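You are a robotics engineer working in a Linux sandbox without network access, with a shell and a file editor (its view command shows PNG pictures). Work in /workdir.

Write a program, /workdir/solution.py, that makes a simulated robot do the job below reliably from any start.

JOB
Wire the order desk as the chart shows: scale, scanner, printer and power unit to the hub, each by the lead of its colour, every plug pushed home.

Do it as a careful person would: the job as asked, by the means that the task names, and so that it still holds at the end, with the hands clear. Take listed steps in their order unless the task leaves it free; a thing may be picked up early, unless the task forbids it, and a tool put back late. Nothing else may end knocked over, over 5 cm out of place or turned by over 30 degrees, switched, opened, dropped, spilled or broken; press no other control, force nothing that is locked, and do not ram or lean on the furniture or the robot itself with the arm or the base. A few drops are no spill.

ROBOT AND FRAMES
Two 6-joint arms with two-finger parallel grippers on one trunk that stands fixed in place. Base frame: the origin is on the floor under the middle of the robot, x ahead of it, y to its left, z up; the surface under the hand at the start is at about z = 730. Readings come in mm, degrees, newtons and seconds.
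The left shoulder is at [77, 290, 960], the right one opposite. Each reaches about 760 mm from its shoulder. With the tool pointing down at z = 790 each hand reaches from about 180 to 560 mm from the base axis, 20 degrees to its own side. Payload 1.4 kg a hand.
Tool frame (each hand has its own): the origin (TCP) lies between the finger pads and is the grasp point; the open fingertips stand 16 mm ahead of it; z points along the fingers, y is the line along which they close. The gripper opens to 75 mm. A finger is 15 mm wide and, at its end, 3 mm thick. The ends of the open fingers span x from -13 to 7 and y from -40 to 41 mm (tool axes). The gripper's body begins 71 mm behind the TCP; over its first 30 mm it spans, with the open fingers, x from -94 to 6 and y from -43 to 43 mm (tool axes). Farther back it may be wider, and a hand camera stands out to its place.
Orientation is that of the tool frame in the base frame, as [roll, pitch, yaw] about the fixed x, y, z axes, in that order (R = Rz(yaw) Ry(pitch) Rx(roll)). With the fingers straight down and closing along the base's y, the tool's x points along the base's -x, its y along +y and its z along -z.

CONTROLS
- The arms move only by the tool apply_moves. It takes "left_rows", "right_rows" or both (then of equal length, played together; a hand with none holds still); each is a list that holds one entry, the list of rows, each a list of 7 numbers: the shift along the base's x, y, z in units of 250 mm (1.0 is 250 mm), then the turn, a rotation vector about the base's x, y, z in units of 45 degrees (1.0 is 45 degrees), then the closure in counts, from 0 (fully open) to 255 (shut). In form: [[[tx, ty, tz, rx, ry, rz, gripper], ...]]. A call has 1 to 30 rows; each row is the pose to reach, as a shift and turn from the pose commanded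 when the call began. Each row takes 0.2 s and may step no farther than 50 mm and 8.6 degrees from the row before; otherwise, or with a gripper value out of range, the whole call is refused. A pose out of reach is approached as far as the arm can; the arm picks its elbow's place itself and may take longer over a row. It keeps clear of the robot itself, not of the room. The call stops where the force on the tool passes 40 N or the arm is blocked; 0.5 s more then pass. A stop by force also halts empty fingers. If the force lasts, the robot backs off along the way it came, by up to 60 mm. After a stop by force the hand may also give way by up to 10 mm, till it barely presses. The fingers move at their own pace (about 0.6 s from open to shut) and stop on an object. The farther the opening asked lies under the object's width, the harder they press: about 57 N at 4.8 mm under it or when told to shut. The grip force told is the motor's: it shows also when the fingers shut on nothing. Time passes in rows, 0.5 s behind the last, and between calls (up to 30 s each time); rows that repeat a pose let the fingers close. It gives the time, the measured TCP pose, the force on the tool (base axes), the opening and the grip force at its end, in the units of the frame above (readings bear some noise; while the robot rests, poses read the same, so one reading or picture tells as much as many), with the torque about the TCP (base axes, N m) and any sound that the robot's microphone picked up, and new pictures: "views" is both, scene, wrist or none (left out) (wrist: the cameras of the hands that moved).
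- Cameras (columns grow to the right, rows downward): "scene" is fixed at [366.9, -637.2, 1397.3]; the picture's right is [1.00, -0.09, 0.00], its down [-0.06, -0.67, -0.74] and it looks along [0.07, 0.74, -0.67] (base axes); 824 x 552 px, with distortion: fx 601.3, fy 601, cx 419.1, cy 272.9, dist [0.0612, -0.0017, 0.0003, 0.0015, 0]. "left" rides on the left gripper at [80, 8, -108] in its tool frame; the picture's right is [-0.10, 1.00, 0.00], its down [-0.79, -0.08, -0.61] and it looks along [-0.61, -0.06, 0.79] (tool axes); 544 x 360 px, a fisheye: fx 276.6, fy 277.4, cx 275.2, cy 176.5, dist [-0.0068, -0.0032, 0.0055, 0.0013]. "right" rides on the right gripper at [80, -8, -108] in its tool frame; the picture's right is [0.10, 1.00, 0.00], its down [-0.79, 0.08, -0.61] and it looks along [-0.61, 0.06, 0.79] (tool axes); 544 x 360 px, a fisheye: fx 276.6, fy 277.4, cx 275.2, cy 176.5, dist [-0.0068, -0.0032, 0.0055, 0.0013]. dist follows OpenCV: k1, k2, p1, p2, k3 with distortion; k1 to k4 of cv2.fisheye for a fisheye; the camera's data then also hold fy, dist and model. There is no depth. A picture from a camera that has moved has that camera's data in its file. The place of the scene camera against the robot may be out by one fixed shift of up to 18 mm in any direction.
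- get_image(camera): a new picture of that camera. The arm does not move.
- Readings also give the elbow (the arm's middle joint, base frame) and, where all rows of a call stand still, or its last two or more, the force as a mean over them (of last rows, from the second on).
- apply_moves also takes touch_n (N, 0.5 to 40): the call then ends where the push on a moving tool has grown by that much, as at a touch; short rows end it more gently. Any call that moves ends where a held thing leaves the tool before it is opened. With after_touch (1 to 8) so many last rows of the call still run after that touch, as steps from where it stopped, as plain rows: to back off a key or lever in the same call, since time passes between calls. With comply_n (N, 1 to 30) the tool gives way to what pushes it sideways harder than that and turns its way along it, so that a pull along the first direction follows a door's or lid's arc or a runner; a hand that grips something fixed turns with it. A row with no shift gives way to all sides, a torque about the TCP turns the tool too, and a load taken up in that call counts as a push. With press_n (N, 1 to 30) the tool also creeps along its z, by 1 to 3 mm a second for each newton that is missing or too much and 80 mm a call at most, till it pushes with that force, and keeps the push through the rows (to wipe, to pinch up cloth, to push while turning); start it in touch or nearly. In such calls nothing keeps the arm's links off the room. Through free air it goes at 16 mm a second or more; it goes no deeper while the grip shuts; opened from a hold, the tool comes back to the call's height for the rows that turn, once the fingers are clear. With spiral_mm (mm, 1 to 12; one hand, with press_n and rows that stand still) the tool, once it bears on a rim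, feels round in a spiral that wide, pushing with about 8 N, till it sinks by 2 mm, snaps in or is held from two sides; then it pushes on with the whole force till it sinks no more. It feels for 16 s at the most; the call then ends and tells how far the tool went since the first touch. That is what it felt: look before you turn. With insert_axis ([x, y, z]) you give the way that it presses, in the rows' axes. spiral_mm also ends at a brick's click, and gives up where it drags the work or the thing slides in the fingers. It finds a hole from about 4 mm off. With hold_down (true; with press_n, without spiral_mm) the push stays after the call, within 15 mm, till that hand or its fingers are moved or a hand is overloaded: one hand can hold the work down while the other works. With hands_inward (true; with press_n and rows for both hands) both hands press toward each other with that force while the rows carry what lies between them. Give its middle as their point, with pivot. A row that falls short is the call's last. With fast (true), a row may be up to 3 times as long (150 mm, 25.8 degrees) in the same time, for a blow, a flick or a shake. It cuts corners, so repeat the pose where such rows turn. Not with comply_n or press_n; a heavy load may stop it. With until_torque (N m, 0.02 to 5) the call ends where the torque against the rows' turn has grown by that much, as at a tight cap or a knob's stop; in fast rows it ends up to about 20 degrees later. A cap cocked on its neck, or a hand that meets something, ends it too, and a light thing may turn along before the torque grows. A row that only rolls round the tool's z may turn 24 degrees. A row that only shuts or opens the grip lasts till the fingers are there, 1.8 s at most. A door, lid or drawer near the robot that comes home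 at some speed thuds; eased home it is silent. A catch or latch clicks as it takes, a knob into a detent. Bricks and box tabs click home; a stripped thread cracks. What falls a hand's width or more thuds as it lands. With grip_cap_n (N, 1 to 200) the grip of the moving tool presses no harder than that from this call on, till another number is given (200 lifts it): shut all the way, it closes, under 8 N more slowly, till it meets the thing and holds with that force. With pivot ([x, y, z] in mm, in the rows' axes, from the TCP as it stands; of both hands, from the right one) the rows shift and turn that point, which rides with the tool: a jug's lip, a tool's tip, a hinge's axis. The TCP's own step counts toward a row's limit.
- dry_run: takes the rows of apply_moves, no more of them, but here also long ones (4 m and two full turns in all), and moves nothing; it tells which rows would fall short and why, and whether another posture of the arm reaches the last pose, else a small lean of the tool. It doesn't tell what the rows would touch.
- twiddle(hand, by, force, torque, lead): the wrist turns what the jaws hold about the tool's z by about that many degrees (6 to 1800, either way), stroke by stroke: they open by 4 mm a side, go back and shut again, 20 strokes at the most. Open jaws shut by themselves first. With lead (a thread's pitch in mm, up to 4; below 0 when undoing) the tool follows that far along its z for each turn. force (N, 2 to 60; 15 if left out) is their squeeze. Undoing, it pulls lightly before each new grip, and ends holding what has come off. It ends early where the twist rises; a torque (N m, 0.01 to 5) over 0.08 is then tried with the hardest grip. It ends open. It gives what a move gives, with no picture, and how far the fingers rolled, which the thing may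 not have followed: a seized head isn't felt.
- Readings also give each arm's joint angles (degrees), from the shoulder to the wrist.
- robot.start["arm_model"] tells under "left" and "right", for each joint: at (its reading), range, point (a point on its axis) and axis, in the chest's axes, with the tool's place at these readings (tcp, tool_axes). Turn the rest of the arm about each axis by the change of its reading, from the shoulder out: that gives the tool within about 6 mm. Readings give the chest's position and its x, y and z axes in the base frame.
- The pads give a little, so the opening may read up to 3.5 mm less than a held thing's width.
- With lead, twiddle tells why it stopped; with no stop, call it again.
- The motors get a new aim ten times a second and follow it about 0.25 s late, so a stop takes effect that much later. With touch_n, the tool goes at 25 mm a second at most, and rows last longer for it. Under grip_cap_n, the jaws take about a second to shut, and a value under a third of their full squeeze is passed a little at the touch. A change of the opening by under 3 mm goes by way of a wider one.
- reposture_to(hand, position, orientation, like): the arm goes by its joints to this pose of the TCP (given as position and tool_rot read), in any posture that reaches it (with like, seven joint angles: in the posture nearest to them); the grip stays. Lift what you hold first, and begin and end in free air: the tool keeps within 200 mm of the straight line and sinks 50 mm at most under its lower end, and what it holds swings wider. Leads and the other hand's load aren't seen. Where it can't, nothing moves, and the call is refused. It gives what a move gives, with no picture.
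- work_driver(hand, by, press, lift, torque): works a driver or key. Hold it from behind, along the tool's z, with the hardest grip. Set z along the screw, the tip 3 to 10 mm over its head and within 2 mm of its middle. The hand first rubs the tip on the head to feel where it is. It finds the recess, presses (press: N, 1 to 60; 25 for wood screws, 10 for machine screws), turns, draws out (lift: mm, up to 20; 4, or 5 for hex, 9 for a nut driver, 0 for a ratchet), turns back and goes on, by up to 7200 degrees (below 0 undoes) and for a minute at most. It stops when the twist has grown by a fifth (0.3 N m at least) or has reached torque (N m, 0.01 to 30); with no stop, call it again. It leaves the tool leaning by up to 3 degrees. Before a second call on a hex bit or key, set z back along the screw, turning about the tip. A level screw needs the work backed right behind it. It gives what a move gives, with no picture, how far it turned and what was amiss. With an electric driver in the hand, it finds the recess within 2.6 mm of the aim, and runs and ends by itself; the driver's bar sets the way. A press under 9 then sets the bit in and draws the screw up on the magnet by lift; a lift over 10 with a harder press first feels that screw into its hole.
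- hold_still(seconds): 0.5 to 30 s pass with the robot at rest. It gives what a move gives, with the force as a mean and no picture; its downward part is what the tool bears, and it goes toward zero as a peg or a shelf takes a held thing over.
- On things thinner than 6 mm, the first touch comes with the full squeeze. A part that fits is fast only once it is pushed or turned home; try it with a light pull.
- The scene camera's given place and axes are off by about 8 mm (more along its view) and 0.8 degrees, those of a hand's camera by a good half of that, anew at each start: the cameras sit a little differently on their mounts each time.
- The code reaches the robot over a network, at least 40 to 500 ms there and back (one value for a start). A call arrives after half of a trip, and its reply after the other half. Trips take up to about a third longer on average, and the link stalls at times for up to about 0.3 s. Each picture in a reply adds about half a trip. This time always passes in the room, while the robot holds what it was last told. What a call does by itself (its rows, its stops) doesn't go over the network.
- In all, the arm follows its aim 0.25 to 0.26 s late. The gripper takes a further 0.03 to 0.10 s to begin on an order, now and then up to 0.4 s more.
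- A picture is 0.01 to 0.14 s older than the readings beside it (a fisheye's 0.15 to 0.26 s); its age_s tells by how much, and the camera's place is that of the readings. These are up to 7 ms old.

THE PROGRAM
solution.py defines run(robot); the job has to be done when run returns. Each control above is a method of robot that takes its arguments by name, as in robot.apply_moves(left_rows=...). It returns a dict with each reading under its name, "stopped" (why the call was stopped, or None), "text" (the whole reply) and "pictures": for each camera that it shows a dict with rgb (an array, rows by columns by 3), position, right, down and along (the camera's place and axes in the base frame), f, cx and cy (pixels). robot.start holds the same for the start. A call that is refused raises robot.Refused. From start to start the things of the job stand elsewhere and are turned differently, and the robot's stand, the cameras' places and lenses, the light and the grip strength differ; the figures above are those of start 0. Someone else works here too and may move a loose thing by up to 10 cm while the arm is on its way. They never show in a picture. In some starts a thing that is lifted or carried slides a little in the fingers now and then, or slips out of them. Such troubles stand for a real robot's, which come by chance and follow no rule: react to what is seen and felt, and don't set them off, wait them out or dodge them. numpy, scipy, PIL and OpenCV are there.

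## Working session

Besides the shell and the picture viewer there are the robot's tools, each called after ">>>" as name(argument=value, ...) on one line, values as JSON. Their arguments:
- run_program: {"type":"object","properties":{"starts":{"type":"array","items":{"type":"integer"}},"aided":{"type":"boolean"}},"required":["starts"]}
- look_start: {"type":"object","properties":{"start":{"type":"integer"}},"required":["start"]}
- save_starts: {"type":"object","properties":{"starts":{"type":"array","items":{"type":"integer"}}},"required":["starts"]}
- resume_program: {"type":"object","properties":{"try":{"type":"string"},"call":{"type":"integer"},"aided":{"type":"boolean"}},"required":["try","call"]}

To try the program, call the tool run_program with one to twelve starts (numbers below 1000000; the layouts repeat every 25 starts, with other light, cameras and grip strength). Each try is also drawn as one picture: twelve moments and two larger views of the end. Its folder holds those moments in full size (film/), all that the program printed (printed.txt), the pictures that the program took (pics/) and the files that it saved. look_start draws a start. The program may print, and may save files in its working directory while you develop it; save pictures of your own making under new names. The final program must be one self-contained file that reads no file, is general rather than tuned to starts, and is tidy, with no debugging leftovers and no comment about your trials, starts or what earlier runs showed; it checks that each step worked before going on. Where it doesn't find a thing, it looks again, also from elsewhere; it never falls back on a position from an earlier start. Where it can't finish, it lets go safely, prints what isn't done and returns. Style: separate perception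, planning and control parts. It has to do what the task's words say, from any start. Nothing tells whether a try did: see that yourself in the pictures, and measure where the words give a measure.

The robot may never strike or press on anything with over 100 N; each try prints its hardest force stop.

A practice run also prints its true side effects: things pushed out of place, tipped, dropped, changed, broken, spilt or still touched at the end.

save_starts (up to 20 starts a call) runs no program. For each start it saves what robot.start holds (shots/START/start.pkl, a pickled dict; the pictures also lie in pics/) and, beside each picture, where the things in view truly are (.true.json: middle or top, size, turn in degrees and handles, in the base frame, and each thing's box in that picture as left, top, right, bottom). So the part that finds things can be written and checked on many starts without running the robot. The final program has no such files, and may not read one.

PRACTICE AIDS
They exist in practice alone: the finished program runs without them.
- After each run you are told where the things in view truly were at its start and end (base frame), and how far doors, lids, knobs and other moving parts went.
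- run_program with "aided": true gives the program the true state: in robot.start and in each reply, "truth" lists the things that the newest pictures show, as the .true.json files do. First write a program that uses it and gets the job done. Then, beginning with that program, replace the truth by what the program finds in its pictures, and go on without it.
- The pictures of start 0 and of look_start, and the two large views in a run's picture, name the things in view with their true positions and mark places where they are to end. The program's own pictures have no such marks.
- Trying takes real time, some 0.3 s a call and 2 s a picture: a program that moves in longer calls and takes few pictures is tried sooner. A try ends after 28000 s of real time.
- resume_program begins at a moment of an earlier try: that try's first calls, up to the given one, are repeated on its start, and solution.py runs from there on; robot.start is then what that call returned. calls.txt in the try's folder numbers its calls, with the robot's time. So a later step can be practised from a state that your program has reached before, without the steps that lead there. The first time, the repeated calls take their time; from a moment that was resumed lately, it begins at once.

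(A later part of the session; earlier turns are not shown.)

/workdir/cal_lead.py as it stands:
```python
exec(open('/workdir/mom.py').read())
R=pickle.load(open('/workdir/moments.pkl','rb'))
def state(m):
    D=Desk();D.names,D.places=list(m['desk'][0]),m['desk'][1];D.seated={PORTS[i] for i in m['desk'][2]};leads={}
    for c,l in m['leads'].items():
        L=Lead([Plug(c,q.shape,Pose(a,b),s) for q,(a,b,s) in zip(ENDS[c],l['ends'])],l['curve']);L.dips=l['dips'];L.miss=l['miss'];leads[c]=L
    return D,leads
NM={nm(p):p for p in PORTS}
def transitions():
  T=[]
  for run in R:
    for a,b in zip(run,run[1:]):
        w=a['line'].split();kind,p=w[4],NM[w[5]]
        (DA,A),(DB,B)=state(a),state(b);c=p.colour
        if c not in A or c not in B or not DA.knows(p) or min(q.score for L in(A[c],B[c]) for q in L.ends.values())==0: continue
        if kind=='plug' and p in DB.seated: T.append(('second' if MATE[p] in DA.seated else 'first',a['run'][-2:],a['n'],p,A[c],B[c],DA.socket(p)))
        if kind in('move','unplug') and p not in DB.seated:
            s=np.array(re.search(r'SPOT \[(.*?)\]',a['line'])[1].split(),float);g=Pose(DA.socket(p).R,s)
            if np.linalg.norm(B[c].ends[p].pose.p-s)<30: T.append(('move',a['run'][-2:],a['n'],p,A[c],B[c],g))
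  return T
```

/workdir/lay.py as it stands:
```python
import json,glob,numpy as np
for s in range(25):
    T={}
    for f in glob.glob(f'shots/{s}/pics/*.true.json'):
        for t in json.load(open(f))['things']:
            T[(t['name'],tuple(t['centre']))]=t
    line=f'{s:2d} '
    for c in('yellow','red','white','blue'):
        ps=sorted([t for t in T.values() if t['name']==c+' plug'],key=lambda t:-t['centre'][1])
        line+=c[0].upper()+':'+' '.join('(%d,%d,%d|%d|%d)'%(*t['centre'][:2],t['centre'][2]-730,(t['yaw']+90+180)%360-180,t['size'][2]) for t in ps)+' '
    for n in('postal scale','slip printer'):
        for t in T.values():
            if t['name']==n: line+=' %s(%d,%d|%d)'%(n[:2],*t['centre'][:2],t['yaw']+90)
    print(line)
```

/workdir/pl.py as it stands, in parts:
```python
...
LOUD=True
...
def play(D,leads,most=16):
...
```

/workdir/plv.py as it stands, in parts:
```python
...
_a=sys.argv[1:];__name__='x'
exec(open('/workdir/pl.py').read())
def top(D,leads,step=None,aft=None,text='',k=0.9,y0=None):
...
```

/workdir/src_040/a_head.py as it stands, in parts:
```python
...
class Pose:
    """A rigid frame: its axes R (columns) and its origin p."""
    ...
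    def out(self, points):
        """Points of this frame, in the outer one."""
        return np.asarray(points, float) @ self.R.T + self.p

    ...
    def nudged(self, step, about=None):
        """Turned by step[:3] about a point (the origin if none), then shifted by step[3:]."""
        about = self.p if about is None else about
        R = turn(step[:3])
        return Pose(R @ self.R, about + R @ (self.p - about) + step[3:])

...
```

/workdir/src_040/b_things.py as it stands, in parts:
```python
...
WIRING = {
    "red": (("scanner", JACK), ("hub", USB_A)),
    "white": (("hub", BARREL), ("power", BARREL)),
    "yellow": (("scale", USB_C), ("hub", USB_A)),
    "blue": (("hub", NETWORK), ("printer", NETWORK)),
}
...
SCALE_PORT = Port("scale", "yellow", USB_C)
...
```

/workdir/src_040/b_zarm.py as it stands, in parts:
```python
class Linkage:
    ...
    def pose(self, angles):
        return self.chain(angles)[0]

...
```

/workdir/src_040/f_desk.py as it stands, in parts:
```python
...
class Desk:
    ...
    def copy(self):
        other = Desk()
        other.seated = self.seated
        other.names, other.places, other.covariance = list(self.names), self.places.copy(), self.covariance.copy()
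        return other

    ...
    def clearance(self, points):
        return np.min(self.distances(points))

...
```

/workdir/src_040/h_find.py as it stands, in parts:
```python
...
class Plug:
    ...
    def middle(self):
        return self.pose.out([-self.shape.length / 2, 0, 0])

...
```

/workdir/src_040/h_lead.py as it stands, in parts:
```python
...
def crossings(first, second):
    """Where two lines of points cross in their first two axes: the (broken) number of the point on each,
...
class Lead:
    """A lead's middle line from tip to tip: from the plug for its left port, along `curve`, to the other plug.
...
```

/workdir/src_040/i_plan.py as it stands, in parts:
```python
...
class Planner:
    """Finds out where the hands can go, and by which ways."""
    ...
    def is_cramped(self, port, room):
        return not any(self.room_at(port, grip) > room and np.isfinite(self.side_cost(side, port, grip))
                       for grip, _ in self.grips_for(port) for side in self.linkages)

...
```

```bash
cd /workdir && python lay.py; cat pl.py
```

```text
 0 Y:(500,415,4|-5|44) (486,239,5|-5|47) R:(445,164,6|-14|52) (426,95,5|-13|47) W:(489,56,6|-10|48) (477,-14,6|-9|48) B:(462,-109,6|-9|51) (433,-283,6|-9|51)  sl(635,-228|-7)
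 1 Y:(342,317,4|-1|44) (341,141,5|-1|47) R:(405,-50,6|-19|52) (374,-120,5|-17|47) W:(384,-12,6|7|48) (407,-84,6|3|48) B:(352,-207,6|8|51) (378,-381,6|8|51)  po(576,231|-1) sl(563,-307|6)
 2 Y:(396,254,4|-19|44) (338,87,5|-19|47) R:(404,-24,6|-35|52) (361,-82,5|-35|47) W:(363,-146,6|12|48) (377,-216,6|12|48) B:(341,-259,6|7|51) (363,-434,6|7|51)  po(591,190|1) sl(545,-360|-1)
 3 Y:(457,470,4|25|44) (534,312,5|26|47) R:(461,312,6|36|52) (501,244,5|31|47) W:(480,9,6|-5|48) (473,-63,6|-5|48) B:(439,-96,6|3|51) (450,-272,6|3|51)  po(675,377|3)
 4 Y:(442,455,4|3|44) (452,279,5|3|47) R:(432,208,6|-18|52) (408,140,5|-18|47) W:(482,41,6|8|48) (492,-30,6|8|48) B:(358,36,6|3|51) (366,-140,6|3|51)  po(622,407|29) sl(657,-185|-16)
 5 Y:(394,438,4|17|44) (447,271,5|17|47) R:(412,224,6|8|52) (420,152,5|8|47) W:(494,22,6|-10|48) (481,-49,6|-12|48) B:(384,-59,6|17|51) (448,-218,6|22|51)  po(671,379|3) sl(631,-186|-17)
 6 Y:(383,223,4|13|44) (425,52,5|14|47) R:(381,-14,6|10|52) (391,-85,5|10|47) W:(357,-130,6|0|48) (357,-202,6|0|48) B:(388,-249,6|-18|51) (333,-416,6|-18|51)  po(558,176|0) sl(567,-372|-8)
 7 Y:(288,189,4|13|44) (330,18,5|13|47) R:(406,119,6|9|52) (416,48,5|9|47) W:(422,-18,6|-6|48) (414,-89,6|-6|48) B:(380,-263,6|15|51) (424,-433,6|15|51)  po(563,253|12) sl(568,-311|-2)
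 8 Y:(402,384,4|5|44) (419,209,5|5|47) R:(355,141,6|29|52) (388,77,5|30|47) W:(414,-16,6|10|48) (426,-87,6|10|48) B:(321,-129,6|29|51) (407,-283,6|29|51)  po(566,339|2) sl(587,-212|2)
 9 Y:(353,197,4|9|44) (384,23,6|9|47) R:(452,63,6|12|52) (464,-7,5|12|47) W:(453,-61,6|2|48) (455,-133,6|2|48) B:(410,-259,6|31|51) (502,-409,6|31|51)  po(595,224|0) sl(658,-308|6)
10 Y:(414,261,4|27|44) (494,104,5|27|47) R:(459,2,6|16|52) (475,-68,5|16|47) W:(445,-90,7|1|48) (445,-178,6|-15|48) B:(492,-250,6|-5|51) (476,-426,6|-5|51)  po(638,196|9) sl(613,-369|-2)
11 Y:(418,395,4|4|44) (432,219,5|4|47) R:(375,78,6|-6|52) (366,6,5|-6|47) W:(409,-67,6|23|48) (437,-133,6|23|48) B:(333,-131,6|6|51) (352,-307,6|6|51)  po(592,306|16) sl(554,-268|-11)
12 Y:(449,374,4|-6|44) (433,199,5|-6|47) R:(483,121,6|-27|52) (447,58,5|-27|47) W:(503,-80,6|-9|48) (492,-151,6|-9|48) B:(475,-26,6|-2|51) (470,-202,6|-2|51)  po(637,340|6)
13 Y:(343,259,4|-10|44) (314,85,5|-10|47) R:(430,66,6|12|52) (443,-5,5|12|47) W:(429,-78,6|24|48) (458,-144,6|24|48) B:(417,-248,6|1|51) (419,-424,6|1|51)  po(567,246|20) sl(591,-318|-4)
14 Y:(369,312,4|7|44) (390,137,5|7|47) R:(392,80,6|-4|52) (385,8,5|-4|47) W:(390,-46,6|20|48) (415,-113,6|20|48) B:(428,-200,6|-18|51) (374,-368,6|-18|51)  po(557,223|-1) sl(554,-330|-9)
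15 Y:(423,313,4|-17|44) (372,145,5|-17|47) R:(470,94,6|-30|52) (432,33,5|-30|47) W:(464,-38,6|-21|48) (438,-105,6|-21|48) B:(465,-155,6|-22|51) (399,-319,6|-22|51)  po(607,272|0) sl(618,-260|-3)
16 Y:(395,323,4|2|44) (402,147,5|2|47) R:(350,89,6|9|52) (359,17,5|9|47) W:(442,-23,6|-5|48) (436,-95,6|-5|48) B:(335,-159,6|7|51) (357,-334,6|7|51)  po(549,296|6) sl(547,-264|-5)
17 Y:(424,293,4|-3|44) (415,117,5|-3|47) R:(437,152,6|5|52) (441,80,5|5|47) W:(434,44,6|4|48) (439,-28,6|4|48) B:(333,-7,6|-5|51) (318,-182,6|-5|51)  po(615,333|1) sl(558,-205|-3)
18 Y:(464,290,4|-24|44) (393,129,5|-24|47) R:(462,76,6|24|52) (489,9,5|24|47) W:(470,-74,6|-5|48) (463,-145,6|-5|48) B:(364,-114,6|10|51) (393,-289,6|10|51)  po(623,238|4) sl(607,-342|-18)
19 Y:(383,314,4|7|44) (406,140,5|7|47) R:(362,76,6|12|52) (374,6,5|12|47) W:(451,-77,6|-3|48) (448,-148,6|-3|48) B:(417,-207,6|5|51) (432,-382,6|5|51)  po(557,242|3) sl(573,-330|-7)
20 Y:(460,256,4|2|44) (468,80,5|2|47) R:(440,11,6|-28|52) (405,-51,5|-27|47) W:(400,-128,6|29|48) (433,-192,7|27|48) B:(460,-248,6|-24|51) (389,-409,6|-24|51)  po(623,192|9)
21 Y:(433,362,4|11|44) (468,190,5|11|47) R:(402,131,6|11|52) (413,60,5|11|47) W:(470,23,6|-3|48) (467,-48,6|-3|48) B:(371,-98,6|26|51) (447,-256,6|26|51)  po(646,332|5) sl(626,-204|4)
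22 Y:(339,295,4|7|44) (363,120,5|7|47) R:(428,46,6|-29|52) (391,-15,5|-29|47) W:(373,-81,6|-18|48) (351,-149,6|-18|48) B:(357,-207,6|23|51) (427,-369,6|23|51)  po(579,231|-4) sl(573,-329|-7)
23 Y:(414,393,4|2|44) (421,217,5|2|47) R:(339,142,6|48|52) (411,76,5|35|47) W:(409,15,7|-28|48) (365,-42,6|-29|48) B:(408,-100,6|-6|51) (390,-275,6|-6|51)  po(563,340|5) sl(574,-227|-19)
24 Y:(474,432,4|-22|44) (409,269,5|-22|47) R:(418,213,6|-3|52) (412,142,5|-3|47) W:(498,105,6|-26|48) (466,41,6|-26|48) B:(448,-74,6|-13|51) (410,-246,6|-13|51)  po(653,367|-12) sl(620,-153|1)
"""plan offline on recorded moments: python pl.py 48/12 45/99 ..."""
exec(open('/workdir/cal_lead.py').read())
import sys,time
st=pickle.load(open('/workdir/shots/0/start.pkl','rb'));LK={s:Linkage(st,s) for s in('left','right')}
def tl(g): return 90 + pitch_of(g.R[:, 2]) if g.R[0, 2] > 0 else -90 - pitch_of(g.R[:, 2])
def ds(s): return '%s:%s:%s%.0f%s%s'%(s.kind,nm(s.port),s.side[0],tl(s.grip),' @%s'%s.plug.middle[:2].round(0) if s.kind=='draw' else '',' ->%s'%s.spot.p[:2].round(0) if s.spot is not None else '')
LOUD=True
def note_options(unaided,troubled,options):
    global LAST
    best={}
    for c,s in sorted(options,key=lambda o:o[0]): best.setdefault((s.kind,s.port),(c,s))
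    LAST=(unaided,troubled,list(best.values()))
    if LOUD: print('  rest %.1f'%unaided,[nm(p) for p in troubled],' | '.join('%s=%.1f(%.1f)'%(ds(s),c,s.cost) for c,s in list(best.values())[:7]))
def after(O,leads,s):
    L=[l for l in leads if l.colour==s.port.colour][0]
    if s.kind=='plug': O.desk.seated.add(s.port);A=with_plug_at(L,s.port,O.desk.socket(s.port))
    elif s.kind=='draw': A=with_piece_at(L,1+int(np.argmin(np.linalg.norm(((lambda c:(c[1:]+c[:-1])/2)(L.curve[::len(L.curve)//12])-s.plug.middle)[:,:2],axis=1))),s.plug,s.spot)
    else: O.desk.seated.discard(s.port);A=with_plug_at(L,s.port,s.spot)
    for p in A.ends.values(): p.doubt=0
    return with_lead(leads,A)
def play(D,leads,most=16):
    P=Planner(D,LK);hist=[];out=[];T=0
    for k in range(most):
        O=Outlook(P,hist)
        if not O.work(leads): break
        t=time.time();s=O.next_step(leads);T=max(T,time.time()-t)
        if s is None: out.append('STUCK');break
        out.append(('' if s.kind=='plug' else s.kind.upper()+':')+nm(s.port)+('(%.0f)'%s.cost if s.cost>3.5 else ''));hist.append(s);leads=after(O,leads,s)
    return ' '.join(out)+'  [%.1fs]'%T
def moment(a):
    r,n=a.split('/');return [m for run in R for m in run if m['run'].endswith('start'+r) and m['n']==int(n)][-1]
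if __name__=='__main__':
    for a in sys.argv[1:]:
        m=moment(a);D,A=state(m);print(a,m['line'][:90])
        t=time.time();Outlook(Planner(D,LK),[]).next_step(tuple(A.values()));print('  %.1f s'%(time.time()-t))
        LOUD=False;print('  PLAY',play(D,tuple(A.values())));LOUD=True
```

```bash
cd /workdir && sed -n 1,75p src/h_lead.py; grep -n "def state" -A22 cal_lead.py; head -8 cal_lead.py; grep -n "class Plug" -B1 -A45 src/g_plugs.py src/h_find.py | cut -d- -f3- | head -70
```

```text
# ======================================================================================
# Perception: the courses of the leads
# ======================================================================================

def sag(run, reach=100.0):
    """Height above the desk of a lead's middle line, so far behind a plug that is in its socket."""
    return LEAD_RADIUS + (SOCKET_HEIGHT - LEAD_RADIUS) * np.exp(-(run / reach) ** 2)


def run_along(line):
    return np.r_[0, np.cumsum(np.linalg.norm(np.diff(line, axis=0), axis=1))]


def crossings(first, second):
    """Where two lines of points cross in their first two axes: the (broken) number of the point on each,
    and the crossing's sense, 1 if the second line runs to the left of the first and -1 if to its right."""
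    def cross(a, b):
        return a[..., 0] * b[..., 1] - a[..., 1] * b[..., 0]

    u, v = np.diff(first, axis=0)[:, None], np.diff(second, axis=0)[None]
    apart, sense = second[None, :-1] - first[:-1, None], cross(u, v) + 1e-12
    s, t = cross(apart, v) / sense, cross(apart, u) / sense
    i, j = np.nonzero((s >= 0) & (s < 1) & (t >= 0) & (t < 1))
    return np.column_stack([i + s[i, j], j + t[i, j], np.sign(sense[i, j])])


class Lead:
    """A lead's middle line from tip to tip: from the plug for its left port, along `curve`, to the other plug.

    `dips` lists its crossings with other leads, as (their colour, the run to there, the chance that it is the lower).
    """

    SPACING = 5.0

    def __init__(self, plugs, curve, dips=None):
        self.colour, self.curve = plugs[0].colour, curve
        self.ends = dict(zip(ENDS[self.colour], plugs))
        self.foreseen, self.dips = dips is not None, dips or []
        line = np.vstack([plugs[0].tip, curve, plugs[1].tip])
        run = run_along(line)
        self.run = np.arange(0, run[-1], self.SPACING)
        self.points = np.stack([np.interp(self.run, run, axis) for axis in line.T], 1)
        self.radius, self.from_socket = np.full(len(self.run), LEAD_RADIUS), np.full(len(self.run), 500.0)
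        for port, plug in self.ends.items():
            behind = self.run_from(port, self.run) - plug.shape.tip
            self.radius[(behind > -2) & (behind < plug.shape.length + 2)] = plug.shape.width / 2
            if plug.raised:
                self.from_socket = np.minimum(self.from_socket, behind)

    @property
    def loose_ports(self):
        return [port for port, plug in self.ends.items() if not plug.raised]

    def run_from(self, port, run):
        """Turns a run from the first tip into one from the tip of a port's plug, or back."""
        return run if port == ENDS[self.colour][0] else self.run[-1] - run

    def run_to(self, point):
        return self.run[np.argmin(np.linalg.norm(self.points - point, axis=1))]

    def at(self, run):
        return np.stack([np.interp(run, self.run, axis) for axis in self.points.T], -1)


def lead_misses(sightings, colour, points):
    """How little the pictures show a lead of this colour at some points (0 to 1; middling where unseen)."""
    total, weights = 0.35 * 0.15, 0.15
    for sighting in sightings:
        miss, weight = sighting.misses(colour, points)
        total, weights = total + miss * weight, weights + weight
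    return total / weights


3:def state(m):
4-    D=Desk();D.names,D.places=list(m['desk'][0]),m['desk'][1];D.seated={PORTS[i] for i in m['desk'][2]};leads={}
5-    for c,l in m['leads'].items():
6-        L=Lead([Plug(c,q.shape,Pose(a,b),s) for q,(a,b,s) in zip(ENDS[c],l['ends'])],l['curve']);L.dips=l['dips'];L.miss=l['miss'];leads[c]=L
7-    return D,leads
8-NM={nm(p):p for p in PORTS}
9-def transitions():
10-  T=[]
11-  for run in R:
12-    for a,b in zip(run,run[1:]):
13-        w=a['line'].split();kind,p=w[4],NM[w[5]]
14-        (DA,A),(DB,B)=state(a),state(b);c=p.colour
15-        if c not in A or c not in B or not DA.knows(p) or min(q.score for L in(A[c],B[c]) for q in L.ends.values())==0: continue
16-        if kind=='plug' and p in DB.seated: T.append(('second' if MATE[p] in DA.seated else 'first',a['run'][-2:],a['n'],p,A[c],B[c],DA.socket(p)))
17-        if kind in('move','unplug') and p not in DB.seated:
18-            s=np.array(re.search(r'SPOT \[(.*?)\]',a['line'])[1].split(),float);g=Pose(DA.socket(p).R,s)
19-            if np.linalg.norm(B[c].ends[p].pose.p-s)<30: T.append(('move',a['run'][-2:],a['n'],p,A[c],B[c],g))
20-  return T
exec(open('/workdir/mom.py').read())
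R=pickle.load(open('/workdir/moments.pkl','rb'))
def state(m):
    D=Desk();D.names,D.places=list(m['desk'][0]),m['desk'][1];D.seated={PORTS[i] for i in m['desk'][2]};leads={}
    for c,l in m['leads'].items():
        L=Lead([Plug(c,q.shape,Pose(a,b),s) for q,(a,b,s) in zip(ENDS[c],l['ends'])],l['curve']);L.dips=l['dips'];L.miss=l['miss'];leads[c]=L
    return D,leads
NM={nm(p):p for p in PORTS}
@dataclass(eq=False)
src/h_find.py:4:class Plug:
    """A plug as seen: `score` tells how well (0 to 1), `grain` how finely (mm to the pixel).

    One whose place is only foreseen has a `doubt` (mm).
    """
    colour: str
    shape: Shape
    pose: Pose
    score: float = 1.0
    grain: float = 0.0
    doubt: float = 0.0

    @property
    def middle(self):
        return self.pose.out([-self.shape.length / 2, 0, 0])

    @property
    def tip(self):
        return self.pose.out([self.shape.tip, 0, 0])

    @property
    def boot(self):
        """Where the bare lead begins."""
        return self.pose.out([-self.shape.length - Shape.BOOT, 0, 0])

    @property
    def raised(self):
        return is_raised(self.pose)


def is_raised(pose):
    """Whether a plug with this pose is in a socket rather than on the desk."""
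    return pose.p[2] > DESK_Z + SOCKET_HEIGHT - 10


def seated_plug(desk, port):
    return Plug(port.colour, port.shape, desk.socket(port))


def lying(shape, middle, yaw):
    """Pose of a plug that lies on the desk with the middle of its body over a point."""
    R = heading(yaw)
    return Pose(R, np.array([middle[0], middle[1], DESK_Z + shape.height / 2 + 0.4]) + R[:, 0] * shape.length / 2)


def draw_boxes(canvas, view, boxes):
```

```bash
cd /workdir && cat > /tmp/t20.py <<'EOF'
import sys
_c=sys.argv[1:];__name__='x'
exec(open('/workdir/pl.py').read());LOUD=False
M=pickle.load(open('/workdir/first.pkl','rb'))
S={L:state(M[L]) for L in M}
S={L:s for L,s in S.items() if len(s[0].names)==3 and len(s[1])==4}
def synth(seed):
    rng=np.random.default_rng(seed);Ls=sorted(S)
    D=S[rng.choice(Ls)][0].copy();D.seated=set();B=D.pose('bank')
    for name in('scale','printer'):
        E=S[rng.choice(Ls)][0];i=D.names.index(name)
        D.places[i]=E.places[E.names.index(name)]+np.r_[(B.p-E.pose('bank').p)[:2],0]+np.r_[rng.normal(0,5),abs(rng.normal(0,3))*(1 if name=='scale' else -1),rng.normal(0,2)]
    leads=[]
    for c in rng.permutation(list(WIRING)):
        for _ in range(200):
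            E,A=S[rng.choice(Ls)];l=A[c];mid=np.mean([p.middle for p in l.ends.values()],0)
            T=Pose(None,np.r_[(B.p-E.pose('bank').p)[:2]+rng.normal(0,[15,18]),0])@Pose().nudged(np.r_[0,0,rng.normal(0,9),0,0,0],mid)
            n=Lead([replace(p,pose=T@p.pose,score=1.0) for p in l.ends.values()],T.out(l.curve))
            if D.clearance(np.array([q for p in n.ends.values() for q in(p.tip,p.middle)]))<14 or n.points[:,0].min()<225 or min(p.middle[0] for p in n.ends.values())<288: continue
            if any(np.linalg.norm(p.middle-q.middle)<26 for o in leads for p in o.ends.values() for q in n.ends.values()): continue
            break
        leads.append(n)
    for i,l in enumerate(leads):
        l.dips=[(o.colour,m*Lead.SPACING,0.9 if j>i else 0.1) for j,o in enumerate(leads) if o is not l for m,_,_ in crossings(l.points,o.points)]
    return D,tuple(sorted(leads,key=lambda l:list(WIRING).index(l.colour)))
if _c and _c[0]!='-':
  for seed in range(int(_c[0]),int(_c[1])):
    D,leads=synth(seed);k=0
    while Planner(D,LK).is_cramped(SCALE_PORT,1.5) and k<5:
        k+=1;D.places[D.names.index('scale')]+=[3,4,-2.5]
    print(seed,'shoves',k,'cross',sum(len(l.dips) for l in leads)//2,play(D,leads,26),flush=True)
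EOF
(nohup python /tmp/t20.py 0 40 > /tmp/syn0.txt 2>&1 &); sleep 100; cat /tmp/syn0.txt
```

```text
0 shoves 0 cross 0 MOVE:w/pow w/hub r/hub y/hub y/sca r/sca b/hub b/pri w/pow  [21.8s]
```

>>> run_program(starts=[249,253,273,267,276,270,258,262,282,260,263,275])

```text
start 249: the program ran to its end; ended at 483 s after 296 calls; force stops 0; side effects: none; picture: runs/041_start249/film.png
truly, at the start (base frame, mm): red lead middle [327.0, 183.0, 733.0]; red plug middle [418.0, 213.0, 736.0], turned -93.0 degrees; red plug middle [412.0, 142.0, 735.0], turned -93.0 degrees; yellow lead middle [351.0, 388.0, 732.0]; yellow plug middle [474.0, 432.0, 734.0], turned -112.0 degrees; yellow plug middle [409.0, 269.0, 735.0], turned -112.0 degrees; blue lead middle [331.0, -138.0, 732.0]; blue plug middle [410.0, -246.0, 736.0], turned -103.0 degrees; blue plug middle [448.0, -74.0, 736.0], turned -103.0 degrees; white lead middle [399.0, 97.0, 733.0]; white plug middle [466.0, 41.0, 736.0], turned -116.0 degrees; white plug middle [498.0, 105.0, 736.0], turned -116.0 degrees; slip printer middle [620.0, -153.0, 794.0], turned -89.0 degrees; postal scale middle [653.0, 367.0, 768.0], turned -102.0 degrees
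truly, at the end (base frame, mm): red lead middle [436.0, 203.0, 753.0]; red plug middle [523.0, 241.0, 769.0], turned -90.0 degrees; red plug middle [521.0, 169.0, 770.0], turned -90.0 degrees; yellow lead middle [438.0, 233.0, 755.0]; yellow plug middle [537.0, 326.0, 770.0], turned -101.0 degrees; yellow plug middle [521.0, 123.0, 770.0], turned -90.0 degrees; blue lead middle [424.0, -16.0, 748.0]; blue plug middle [517.0, -110.0, 769.0], turned -89.0 degrees; blue plug middle [523.0, 77.0, 770.0], turned -90.0 degrees; white lead middle [437.0, -18.0, 757.0]; white plug middle [521.0, -41.0, 770.0], turned -90.0 degrees; white plug middle [521.0, 31.0, 770.0], turned -90.0 degrees; slip printer middle [620.0, -153.0, 794.0], turned -89.0 degrees; postal scale middle [653.0, 367.0, 768.0], turned -102.0 degrees
Setback with the red lead's plug in the scanner: the plug sits badly in the fingers.
All eight plugs are home.

start 253: the program ran to its end; ended at 585 s after 307 calls; force stops 0; side effects: none; picture: runs/041_start253/film.png
truly, at the start (base frame, mm): red lead middle [408.0, 231.0, 734.0]; red plug middle [461.0, 312.0, 736.0], turned -54.0 degrees; red plug middle [501.0, 244.0, 735.0], turned -59.0 degrees; yellow lead middle [407.0, 350.0, 732.0]; yellow plug middle [457.0, 470.0, 734.0], turned -65.0 degrees; yellow plug middle [534.0, 312.0, 735.0], turned -64.0 degrees; blue lead middle [344.0, -190.0, 732.0]; blue plug middle [450.0, -272.0, 736.0], turned -87.0 degrees; blue plug middle [439.0, -96.0, 736.0], turned -87.0 degrees; white lead middle [390.0, -19.0, 733.0]; white plug middle [473.0, -63.0, 736.0], turned -95.0 degrees; white plug middle [480.0, 9.0, 736.0], turned -95.0 degrees
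truly, at the end (base frame, mm): red lead middle [437.0, 203.0, 752.0]; red plug middle [523.0, 241.0, 770.0], turned -90.0 degrees; red plug middle [521.0, 169.0, 770.0], turned -90.0 degrees; yellow lead middle [455.0, 229.0, 758.0]; yellow plug middle [574.0, 319.0, 770.0], turned -91.0 degrees; yellow plug middle [521.0, 123.0, 770.0], turned -90.0 degrees; blue lead middle [449.0, -18.0, 748.0]; blue plug middle [567.0, -117.0, 770.0], turned -105.0 degrees; blue plug middle [522.0, 77.0, 769.0], turned -89.0 degrees; white lead middle [435.0, -5.0, 758.0]; white plug middle [521.0, -41.0, 770.0], turned -90.0 degrees; white plug middle [521.0, 31.0, 770.0], turned -90.0 degrees; slip printer middle [654.0, -187.0, 794.0], turned -105.0 degrees; postal scale middle [681.0, 382.0, 768.0], turned -91.0 degrees
All eight plugs are home.

start 273: the program ran to its end; ended at 1216 s after 533 calls; force stops 0; side effects: none; picture: runs/041_start273/film.png
truly, at the start (base frame, mm): red lead middle [311.0, 50.0, 734.0]; red plug middle [339.0, 142.0, 736.0], turned -42.0 degrees; red plug middle [411.0, 76.0, 735.0], turned -55.0 degrees; yellow lead middle [320.0, 302.0, 732.0]; yellow plug middle [414.0, 393.0, 734.0], turned -88.0 degrees; yellow plug middle [421.0, 217.0, 735.0], turned -88.0 degrees; blue lead middle [299.0, -178.0, 732.0]; blue plug middle [390.0, -275.0, 736.0], turned -96.0 degrees; blue plug middle [408.0, -100.0, 736.0], turned -96.0 degrees; white lead middle [313.0, 31.0, 734.0]; white plug middle [365.0, -42.0, 736.0], turned -119.0 degrees; white plug middle [409.0, 15.0, 737.0], turned -118.0 degrees; slip printer middle [574.0, -227.0, 794.0], turned -109.0 degrees; postal scale middle [563.0, 340.0,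 768.0], turned -85.0 degrees
truly, at the end (base frame, mm): red lead middle [409.0, 112.0, 759.0]; red plug middle [473.0, 190.0, 770.0], turned -89.0 degrees; red plug middle [470.0, 118.0, 770.0], turned -89.0 degrees; yellow lead middle [374.0, 166.0, 749.0]; yellow plug middle [463.0, 268.0, 769.0], turned -85.0 degrees; yellow plug middle [471.0, 73.0, 770.0], turned -90.0 degrees; blue lead middle [384.0, -55.0, 750.0]; blue plug middle [491.0, -153.0, 770.0], turned -109.0 degrees; blue plug middle [473.0, 27.0, 770.0], turned -90.0 degrees; white lead middle [418.0, -8.0, 758.0]; white plug middle [471.0, -91.0, 770.0], turned -91.0 degrees; white plug middle [471.0, -19.0, 770.0], turned -91.0 degrees; slip printer middle [574.0, -227.0, 794.0], turned -109.0 degrees; postal scale middle [563.0, 340.0, 768.0], turned -85.0 degrees
Setback with the red lead's plug in the scanner: the arm falls short.
Setback with the yellow lead's plug in the scale: the plug has slid in the fingers.
Setback with the yellow lead's plug in the scale: the plug does not go in.
Setback with the yellow lead's plug in the scale: the plug sits badly in the fingers.
All eight plugs are home.

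start 267: the program ran to its end; ended at 1001 s after 478 calls; force stops 0; side effects: none; picture: runs/041_start267/film.png
truly, at the start (base frame, mm): red lead middle [351.0, 108.0, 733.0]; red plug middle [437.0, 152.0, 736.0], turned -85.0 degrees; red plug middle [441.0, 80.0, 735.0], turned -85.0 degrees; yellow lead middle [322.0, 211.0, 733.0]; yellow plug middle [425.0, 293.0, 734.0], turned -93.0 degrees; yellow plug middle [415.0, 117.0, 735.0], turned -93.0 degrees; blue lead middle [225.0, -85.0, 733.0]; blue plug middle [318.0, -182.0, 736.0], turned -95.0 degrees; blue plug middle [333.0, -8.0, 736.0], turned -95.0 degrees; white lead middle [350.0, 2.0, 733.0]; white plug middle [439.0, -28.0, 736.0], turned -86.0 degrees; white plug middle [434.0, 44.0, 736.0], turned -86.0 degrees; slip printer middle [558.0, -206.0, 794.0], turned -93.0 degrees; postal scale middle [615.0, 333.0, 768.0], turned -89.0 degrees
truly, at the end (base frame, mm): red lead middle [387.0, 153.0, 751.0]; red plug middle [473.0, 191.0, 770.0], turned -89.0 degrees; red plug middle [470.0, 119.0, 769.0], turned -90.0 degrees; yellow lead middle [397.0, 176.0, 755.0]; yellow plug middle [510.0, 268.0, 770.0], turned -89.0 degrees; yellow plug middle [471.0, 73.0, 770.0], turned -90.0 degrees; blue lead middle [369.0, -60.0, 749.0]; blue plug middle [458.0, -156.0, 770.0], turned -94.0 degrees; blue plug middle [473.0, 27.0, 770.0], turned -90.0 degrees; white lead middle [385.0, -53.0, 757.0]; white plug middle [471.0, -91.0, 770.0], turned -90.0 degrees; white plug middle [471.0, -19.0, 770.0], turned -90.0 degrees; slip printer middle [558.0, -206.0, 794.0], turned -93.0 degrees; postal scale middle [615.0, 333.0, 768.0], turned -89.0 degrees
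Setback with the white lead's plug in the hub: the fingers do not catch the lead.
All eight plugs are home.

start 276: the program ran to its end; ended at 678 s after 345 calls; force stops 0; side effects: none; picture: runs/041_start276/film.png
truly, at the start (base frame, mm): red lead middle [307.0, -57.0, 736.0]; red plug middle [405.0, -50.0, 736.0], turned -109.0 degrees; red plug middle [374.0, -120.0, 735.0], turned -107.0 degrees; yellow lead middle [244.0, 230.0, 732.0]; yellow plug middle [342.0, 317.0, 734.0], turned -91.0 degrees; yellow plug middle [341.0, 141.0, 735.0], turned -91.0 degrees; blue lead middle [266.0, -309.0, 732.0]; blue plug middle [378.0, -381.0, 736.0], turned -82.0 degrees; blue plug middle [352.0, -207.0, 736.0], turned -82.0 degrees; white lead middle [310.0, -58.0, 733.0]; white plug middle [407.0, -84.0, 736.0], turned -87.0 degrees; white plug middle [384.0, -12.0, 736.0], turned -83.0 degrees; slip printer middle [563.0, -307.0, 794.0], turned -84.0 degrees; postal scale middle [576.0, 231.0, 768.0], turned -91.0 degrees
truly, at the end (base frame, mm): red lead middle [336.0, 53.0, 752.0]; red plug middle [423.0, 90.0, 770.0], turned -89.0 degrees; red plug middle [420.0, 19.0, 770.0], turned -90.0 degrees; yellow lead middle [352.0, 79.0, 756.0]; yellow plug middle [469.0, 168.0, 770.0], turned -91.0 degrees; yellow plug middle [420.0, -27.0, 770.0], turned -90.0 degrees; blue lead middle [346.0, -180.0, 755.0]; blue plug middle [459.0, -268.0, 770.0], turned -85.0 degrees; blue plug middle [422.0, -73.0, 770.0], turned -90.0 degrees; white lead middle [336.0, -154.0, 753.0]; white plug middle [421.0, -191.0, 770.0], turned -90.0 degrees; white plug middle [421.0, -119.0, 770.0], turned -90.0 degrees; slip printer middle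 [565.0, -304.0, 794.0], turned -86.0 degrees; postal scale middle [576.0, 231.0, 768.0], turned -91.0 degrees
Setback with the red lead's plug in the scanner: the plug has slid in the fingers.
All eight plugs are home.

start 270: the program ran to its end; ended at 1398 s after 709 calls; force stops 0; side effects: none; picture: runs/041_start270/film.png
truly, at the start (base frame, mm): red lead middle [345.0, 21.0, 733.0]; red plug middle [440.0, 11.0, 736.0], turned -118.0 degrees; red plug middle [405.0, -51.0, 735.0], turned -117.0 degrees; yellow lead middle [366.0, 164.0, 732.0]; yellow plug middle [460.0, 256.0, 734.0], turned -88.0 degrees; yellow plug middle [468.0, 80.0, 735.0], turned -88.0 degrees; blue lead middle [333.0, -287.0, 734.0]; blue plug middle [389.0, -409.0, 736.0], turned -114.0 degrees; blue plug middle [460.0, -248.0, 736.0], turned -114.0 degrees; white lead middle [340.0, -201.0, 733.0]; white plug middle [433.0, -192.0, 737.0], turned -63.0 degrees; white plug middle [400.0, -128.0, 736.0], turned -61.0 degrees; slip printer middle [640.0, -358.0, 794.0], turned -87.0 degrees; postal scale middle [623.0, 192.0, 768.0], turned -81.0 degrees
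truly, at the end (base frame, mm): red lead middle [436.0, 4.0, 754.0]; red plug middle [523.0, 41.0, 770.0], turned -90.0 degrees; red plug middle [520.0, -31.0, 770.0], turned -90.0 degrees; yellow lead middle [429.0, 15.0, 753.0]; yellow plug middle [528.0, 112.0, 770.0], turned -81.0 degrees; yellow plug middle [520.0, -77.0, 770.0], turned -90.0 degrees; blue lead middle [433.0, -231.0, 748.0]; blue plug middle [535.0, -319.0, 770.0], turned -86.0 degrees; blue plug middle [522.0, -123.0, 770.0], turned -90.0 degrees; white lead middle [437.0, -206.0, 752.0]; white plug middle [520.0, -241.0, 771.0], turned -91.0 degrees; white plug middle [521.0, -169.0, 770.0], turned -90.0 degrees; postal scale middle [623.0, 192.0, 768.0], turned -81.0 degrees; slip printer middle [640.0, -358.0, 794.0], turned -87.0 degrees
Setback with the red lead's plug in the scanner: the plug sits badly in the fingers.
Setback with the blue lead's plug in the printer: the plug does not come out.
Setback with the white lead's plug in the power: the plug is not where it was seen.
Setback with the white lead's plug in the power: the plug is not where it was seen.
Setback with the white lead's plug in the power: the plug is not where it was seen.
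Setback with the white lead's plug in the power: the plug is not where it was seen.
Setback with the white lead's plug in the power: the plug is not where it was seen.
Setback with the white lead's plug in the power: the plug is not where it was seen.
Setback with the white lead's plug in the power: the plug is not where it was seen.
Setback with the white lead's plug in the power: the plug is not where it was seen.
Setback with the white lead's plug in the power: the plug is not where it was seen.
Setback with the white lead's plug in the power: the plug is not where it was seen.
Setback with the white lead's plug in the power: the plug is not where it was seen.
Setback with the white lead's plug in the power: the plug is not where it was seen.
Setback with the white lead's plug in the power: the plug is not where it was seen.
Setback with the white lead's plug in the power: the plug is not where it was seen.
Setback with the white lead's plug in the power: the fingers do not catch the lead.
Setback with the white lead's plug in the power: the plug sits badly in the fingers.
Setback with the white lead's plug in the power: the plug sits badly in the fingers.
All eight plugs are home.

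start 258: the program ran to its end; ended at 447 s after 304 calls; force stops 0; side effects: none; picture: runs/041_start258/film.png
truly, at the start (base frame, mm): red lead middle [295.0, 66.0, 733.0]; red plug middle [355.0, 141.0, 736.0], turned -61.0 degrees; red plug middle [388.0, 77.0, 735.0], turned -60.0 degrees; yellow lead middle [313.0, 287.0, 732.0]; yellow plug middle [402.0, 384.0, 734.0], turned -85.0 degrees; yellow plug middle [419.0, 209.0, 735.0], turned -85.0 degrees; blue lead middle [277.0, -255.0, 732.0]; blue plug middle [407.0, -283.0, 736.0], turned -61.0 degrees; blue plug middle [321.0, -129.0, 736.0], turned -61.0 degrees; white lead middle [335.0, -66.0, 733.0]; white plug middle [426.0, -87.0, 736.0], turned -80.0 degrees; white plug middle [414.0, -16.0, 736.0], turned -80.0 degrees; slip printer middle [587.0, -212.0, 794.0], turned -88.0 degrees; postal scale middle [566.0, 339.0, 768.0], turned -88.0 degrees
truly, at the end (base frame, mm): red lead middle [386.0, 155.0, 753.0]; red plug middle [473.0, 191.0, 770.0], turned -91.0 degrees; red plug middle [470.0, 119.0, 769.0], turned -90.0 degrees; yellow lead middle [373.0, 171.0, 753.0]; yellow plug middle [462.0, 272.0, 770.0], turned -88.0 degrees; yellow plug middle [470.0, 73.0, 770.0], turned -90.0 degrees; blue lead middle [382.0, -76.0, 754.0]; blue plug middle [483.0, -172.0, 770.0], turned -87.0 degrees; blue plug middle [472.0, 27.0, 770.0], turned -90.0 degrees; white lead middle [386.0, -54.0, 754.0]; white plug middle [471.0, -91.0, 770.0], turned -90.0 degrees; white plug middle [471.0, -19.0, 770.0], turned -90.0 degrees; postal scale middle [566.0, 339.0, 768.0], turned -88.0 degrees; slip printer middle [587.0, -212.0, 794.0], turned -88.0 degrees
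Setback with the red lead's plug in the scanner: the plug sits badly in the fingers.
All eight plugs are home.

start 262: the program ran to its end; ended at 571 s after 339 calls; force stops 0; side effects: none; picture: runs/041_start262/film.png
truly, at the start (base frame, mm): red lead middle [387.0, 130.0, 733.0]; red plug middle [483.0, 121.0, 736.0], turned -117.0 degrees; red plug middle [447.0, 58.0, 735.0], turned -117.0 degrees; yellow lead middle [344.0, 296.0, 732.0]; yellow plug middle [449.0, 374.0, 734.0], turned -96.0 degrees; yellow plug middle [433.0, 199.0, 735.0], turned -96.0 degrees; blue lead middle [373.0, -111.0, 732.0]; blue plug middle [470.0, -202.0, 736.0], turned -92.0 degrees; blue plug middle [475.0, -26.0, 736.0], turned -92.0 degrees; white lead middle [412.0, -102.0, 733.0]; white plug middle [492.0, -151.0, 736.0], turned -99.0 degrees; white plug middle [503.0, -80.0, 736.0], turned -99.0 degrees; postal scale middle [637.0, 340.0, 768.0], turned -84.0 degrees
truly, at the end (base frame, mm): red lead middle [437.0, 153.0, 751.0]; red plug middle [523.0, 190.0, 770.0], turned -89.0 degrees; red plug middle [520.0, 119.0, 769.0], turned -90.0 degrees; yellow lead middle [437.0, 176.0, 752.0]; yellow plug middle [540.0, 275.0, 770.0], turned -87.0 degrees; yellow plug middle [520.0, 73.0, 770.0], turned -90.0 degrees; blue lead middle [429.0, -71.0, 753.0]; blue plug middle [529.0, -163.0, 770.0], turned -88.0 degrees; blue plug middle [523.0, 27.0, 770.0], turned -90.0 degrees; white lead middle [436.0, -53.0, 754.0]; white plug middle [521.0, -91.0, 770.0], turned -91.0 degrees; white plug middle [521.0, -19.0, 770.0], turned -90.0 degrees; slip printer middle [633.0, -203.0, 794.0], turned -88.0 degrees; postal scale middle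 [643.0, 344.0, 768.0], turned -87.0 degrees
All eight plugs are home.

start 282: the program ran to its end; ended at 486 s after 318 calls; force stops 0; side effects: none; picture: runs/041_start282/film.png
truly, at the start (base frame, mm): red lead middle [325.0, 70.0, 733.0]; red plug middle [406.0, 119.0, 736.0], turned -81.0 degrees; red plug middle [416.0, 48.0, 735.0], turned -81.0 degrees; yellow lead middle [214.0, 81.0, 732.0]; yellow plug middle [288.0, 189.0, 734.0], turned -77.0 degrees; yellow plug middle [330.0, 18.0, 735.0], turned -77.0 degrees; blue lead middle [305.0, -373.0, 732.0]; blue plug middle [424.0, -433.0, 736.0], turned -75.0 degrees; blue plug middle [380.0, -263.0, 736.0], turned -75.0 degrees; white lead middle [332.0, -44.0, 733.0]; white plug middle [414.0, -89.0, 736.0], turned -96.0 degrees; white plug middle [422.0, -18.0, 736.0], turned -96.0 degrees; postal scale middle [563.0, 253.0, 768.0], turned -78.0 degrees; slip printer middle [568.0, -311.0, 794.0], turned -92.0 degrees
truly, at the end (base frame, mm): red lead middle [386.0, 56.0, 753.0]; red plug middle [473.0, 91.0, 770.0], turned -90.0 degrees; red plug middle [470.0, 19.0, 770.0], turned -90.0 degrees; yellow lead middle [378.0, 64.0, 753.0]; yellow plug middle [474.0, 168.0, 770.0], turned -78.0 degrees; yellow plug middle [471.0, -27.0, 770.0], turned -90.0 degrees; blue lead middle [372.0, -168.0, 750.0]; blue plug middle [466.0, -264.0, 769.0], turned -91.0 degrees; blue plug middle [472.0, -73.0, 769.0], turned -90.0 degrees; white lead middle [386.0, -154.0, 753.0]; white plug middle [471.0, -191.0, 770.0], turned -90.0 degrees; white plug middle [471.0, -119.0, 770.0], turned -90.0 degrees; postal scale middle [564.0, 253.0, 768.0], turned -78.0 degrees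; slip printer middle [568.0, -311.0, 794.0], turned -92.0 degrees
All eight plugs are home.

start 260: the program ran to its end; ended at 442 s after 287 calls; force stops 0; side effects: none; picture: runs/041_start260/film.png
truly, at the start (base frame, mm): red lead middle [383.0, -57.0, 733.0]; red plug middle [459.0, 2.0, 736.0], turned -74.0 degrees; red plug middle [475.0, -68.0, 735.0], turned -74.0 degrees; yellow lead middle [367.0, 139.0, 732.0]; yellow plug middle [414.0, 261.0, 734.0], turned -63.0 degrees; yellow plug middle [494.0, 104.0, 735.0], turned -63.0 degrees; blue lead middle [384.0, -329.0, 732.0]; blue plug middle [476.0, -426.0, 736.0], turned -95.0 degrees; blue plug middle [492.0, -250.0, 736.0], turned -95.0 degrees; white lead middle [359.0, -125.0, 734.0]; white plug middle [445.0, -178.0, 736.0], turned -105.0 degrees; white plug middle [445.0, -90.0, 737.0], turned -89.0 degrees; slip printer middle [613.0, -369.0, 794.0], turned -92.0 degrees; postal scale middle [638.0, 196.0, 768.0], turned -81.0 degrees
truly, at the end (base frame, mm): red lead middle [436.0, 3.0, 753.0]; red plug middle [523.0, 40.0, 770.0], turned -89.0 degrees; red plug middle [520.0, -31.0, 770.0], turned -90.0 degrees; yellow lead middle [437.0, 19.0, 754.0]; yellow plug middle [543.0, 117.0, 770.0], turned -81.0 degrees; yellow plug middle [520.0, -77.0, 770.0], turned -90.0 degrees; blue lead middle [422.0, -221.0, 748.0]; blue plug middle [512.0, -322.0, 769.0], turned -91.0 degrees; white lead middle [435.0, -204.0, 758.0]; white plug middle [521.0, -241.0, 770.0], turned -90.0 degrees; white plug middle [521.0, -169.0, 770.0], turned -90.0 degrees; slip printer middle [613.0, -369.0, 794.0], turned -92.0 degrees; postal scale middle [638.0,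 196.0, 768.0], turned -81.0 degrees
All eight plugs are home.

start 263: the program ran to its end; ended at 543 s after 317 calls; force stops 0; side effects: none; picture: runs/041_start263/film.png
truly, at the start (base frame, mm): red lead middle [351.0, 13.0, 733.0]; red plug middle [430.0, 66.0, 736.0], turned -78.0 degrees; red plug middle [443.0, -5.0, 735.0], turned -78.0 degrees; yellow lead middle [232.0, 189.0, 732.0]; yellow plug middle [343.0, 259.0, 734.0], turned -100.0 degrees; yellow plug middle [314.0, 85.0, 735.0], turned -100.0 degrees; blue lead middle [318.0, -338.0, 732.0]; blue plug middle [419.0, -424.0, 736.0], turned -89.0 degrees; blue plug middle [417.0, -248.0, 736.0], turned -89.0 degrees; white lead middle [364.0, -146.0, 733.0]; white plug middle [458.0, -144.0, 736.0], turned -66.0 degrees; white plug middle [429.0, -78.0, 736.0], turned -66.0 degrees; slip printer middle [591.0, -318.0, 794.0], turned -94.0 degrees; postal scale middle [567.0, 246.0, 768.0], turned -70.0 degrees
truly, at the end (base frame, mm): red lead middle [387.0, 53.0, 752.0]; red plug middle [473.0, 90.0, 770.0], turned -89.0 degrees; red plug middle [471.0, 19.0, 770.0], turned -90.0 degrees; yellow lead middle [386.0, 69.0, 753.0]; yellow plug middle [489.0, 172.0, 770.0], turned -78.0 degrees; yellow plug middle [470.0, -27.0, 770.0], turned -90.0 degrees; blue lead middle [385.0, -171.0, 754.0]; blue plug middle [493.0, -266.0, 770.0], turned -94.0 degrees; blue plug middle [472.0, -73.0, 770.0], turned -90.0 degrees; white lead middle [386.0, -153.0, 754.0]; white plug middle [471.0, -191.0, 770.0], turned -90.0 degrees; white plug middle [471.0, -119.0, 770.0], turned -90.0 degrees; postal scale middle [578.0, 257.0, 768.0], turned -77.0 degrees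; slip printer middle [592.0, -317.0, 794.0], turned -94.0 degrees
All eight plugs are home.

start 275: the program ran to its end; ended at 835 s after 405 calls; force stops 0; side effects: none; picture: runs/041_start275/film.png
truly, at the start (base frame, mm): red lead middle [350.0, 151.0, 733.0]; red plug middle [445.0, 165.0, 736.0], turned -103.0 degrees; red plug middle [426.0, 95.0, 735.0], turned -103.0 degrees; yellow lead middle [396.0, 335.0, 732.0]; yellow plug middle [500.0, 415.0, 734.0], turned -95.0 degrees; yellow plug middle [486.0, 239.0, 735.0], turned -95.0 degrees; blue lead middle [348.0, -180.0, 732.0]; blue plug middle [433.0, -283.0, 736.0], turned -99.0 degrees; blue plug middle [462.0, -109.0, 736.0], turned -99.0 degrees; white lead middle [397.0, 36.0, 733.0]; white plug middle [477.0, -14.0, 736.0], turned -99.0 degrees; white plug middle [489.0, 57.0, 736.0], turned -100.0 degrees; postal scale middle [660.0, 344.0, 767.0], turned -76.0 degrees; slip printer middle [635.0, -228.0, 794.0], turned -97.0 degrees
truly, at the end (base frame, mm): red lead middle [436.0, 154.0, 751.0]; red plug middle [523.0, 191.0, 769.0], turned -90.0 degrees; red plug middle [520.0, 119.0, 769.0], turned -90.0 degrees; yellow lead middle [455.0, 178.0, 755.0]; yellow plug middle [575.0, 274.0, 770.0], turned -82.0 degrees; yellow plug middle [520.0, 73.0, 769.0], turned -90.0 degrees; blue lead middle [435.0, -70.0, 749.0]; blue plug middle [539.0, -171.0, 770.0], turned -97.0 degrees; blue plug middle [522.0, 27.0, 770.0], turned -90.0 degrees; white lead middle [435.0, -54.0, 758.0]; white plug middle [521.0, -91.0, 770.0], turned -90.0 degrees; white plug middle [521.0, -19.0, 770.0], turned -90.0 degrees; slip printer middle [635.0, -228.0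, 794.0], turned -97.0 degrees; postal scale middle [671.0, 352.0, 768.0], turned -82.0 degrees
Setback with the white lead's plug in the power: the fingers do not catch the lead.
All eight plugs are home.
```

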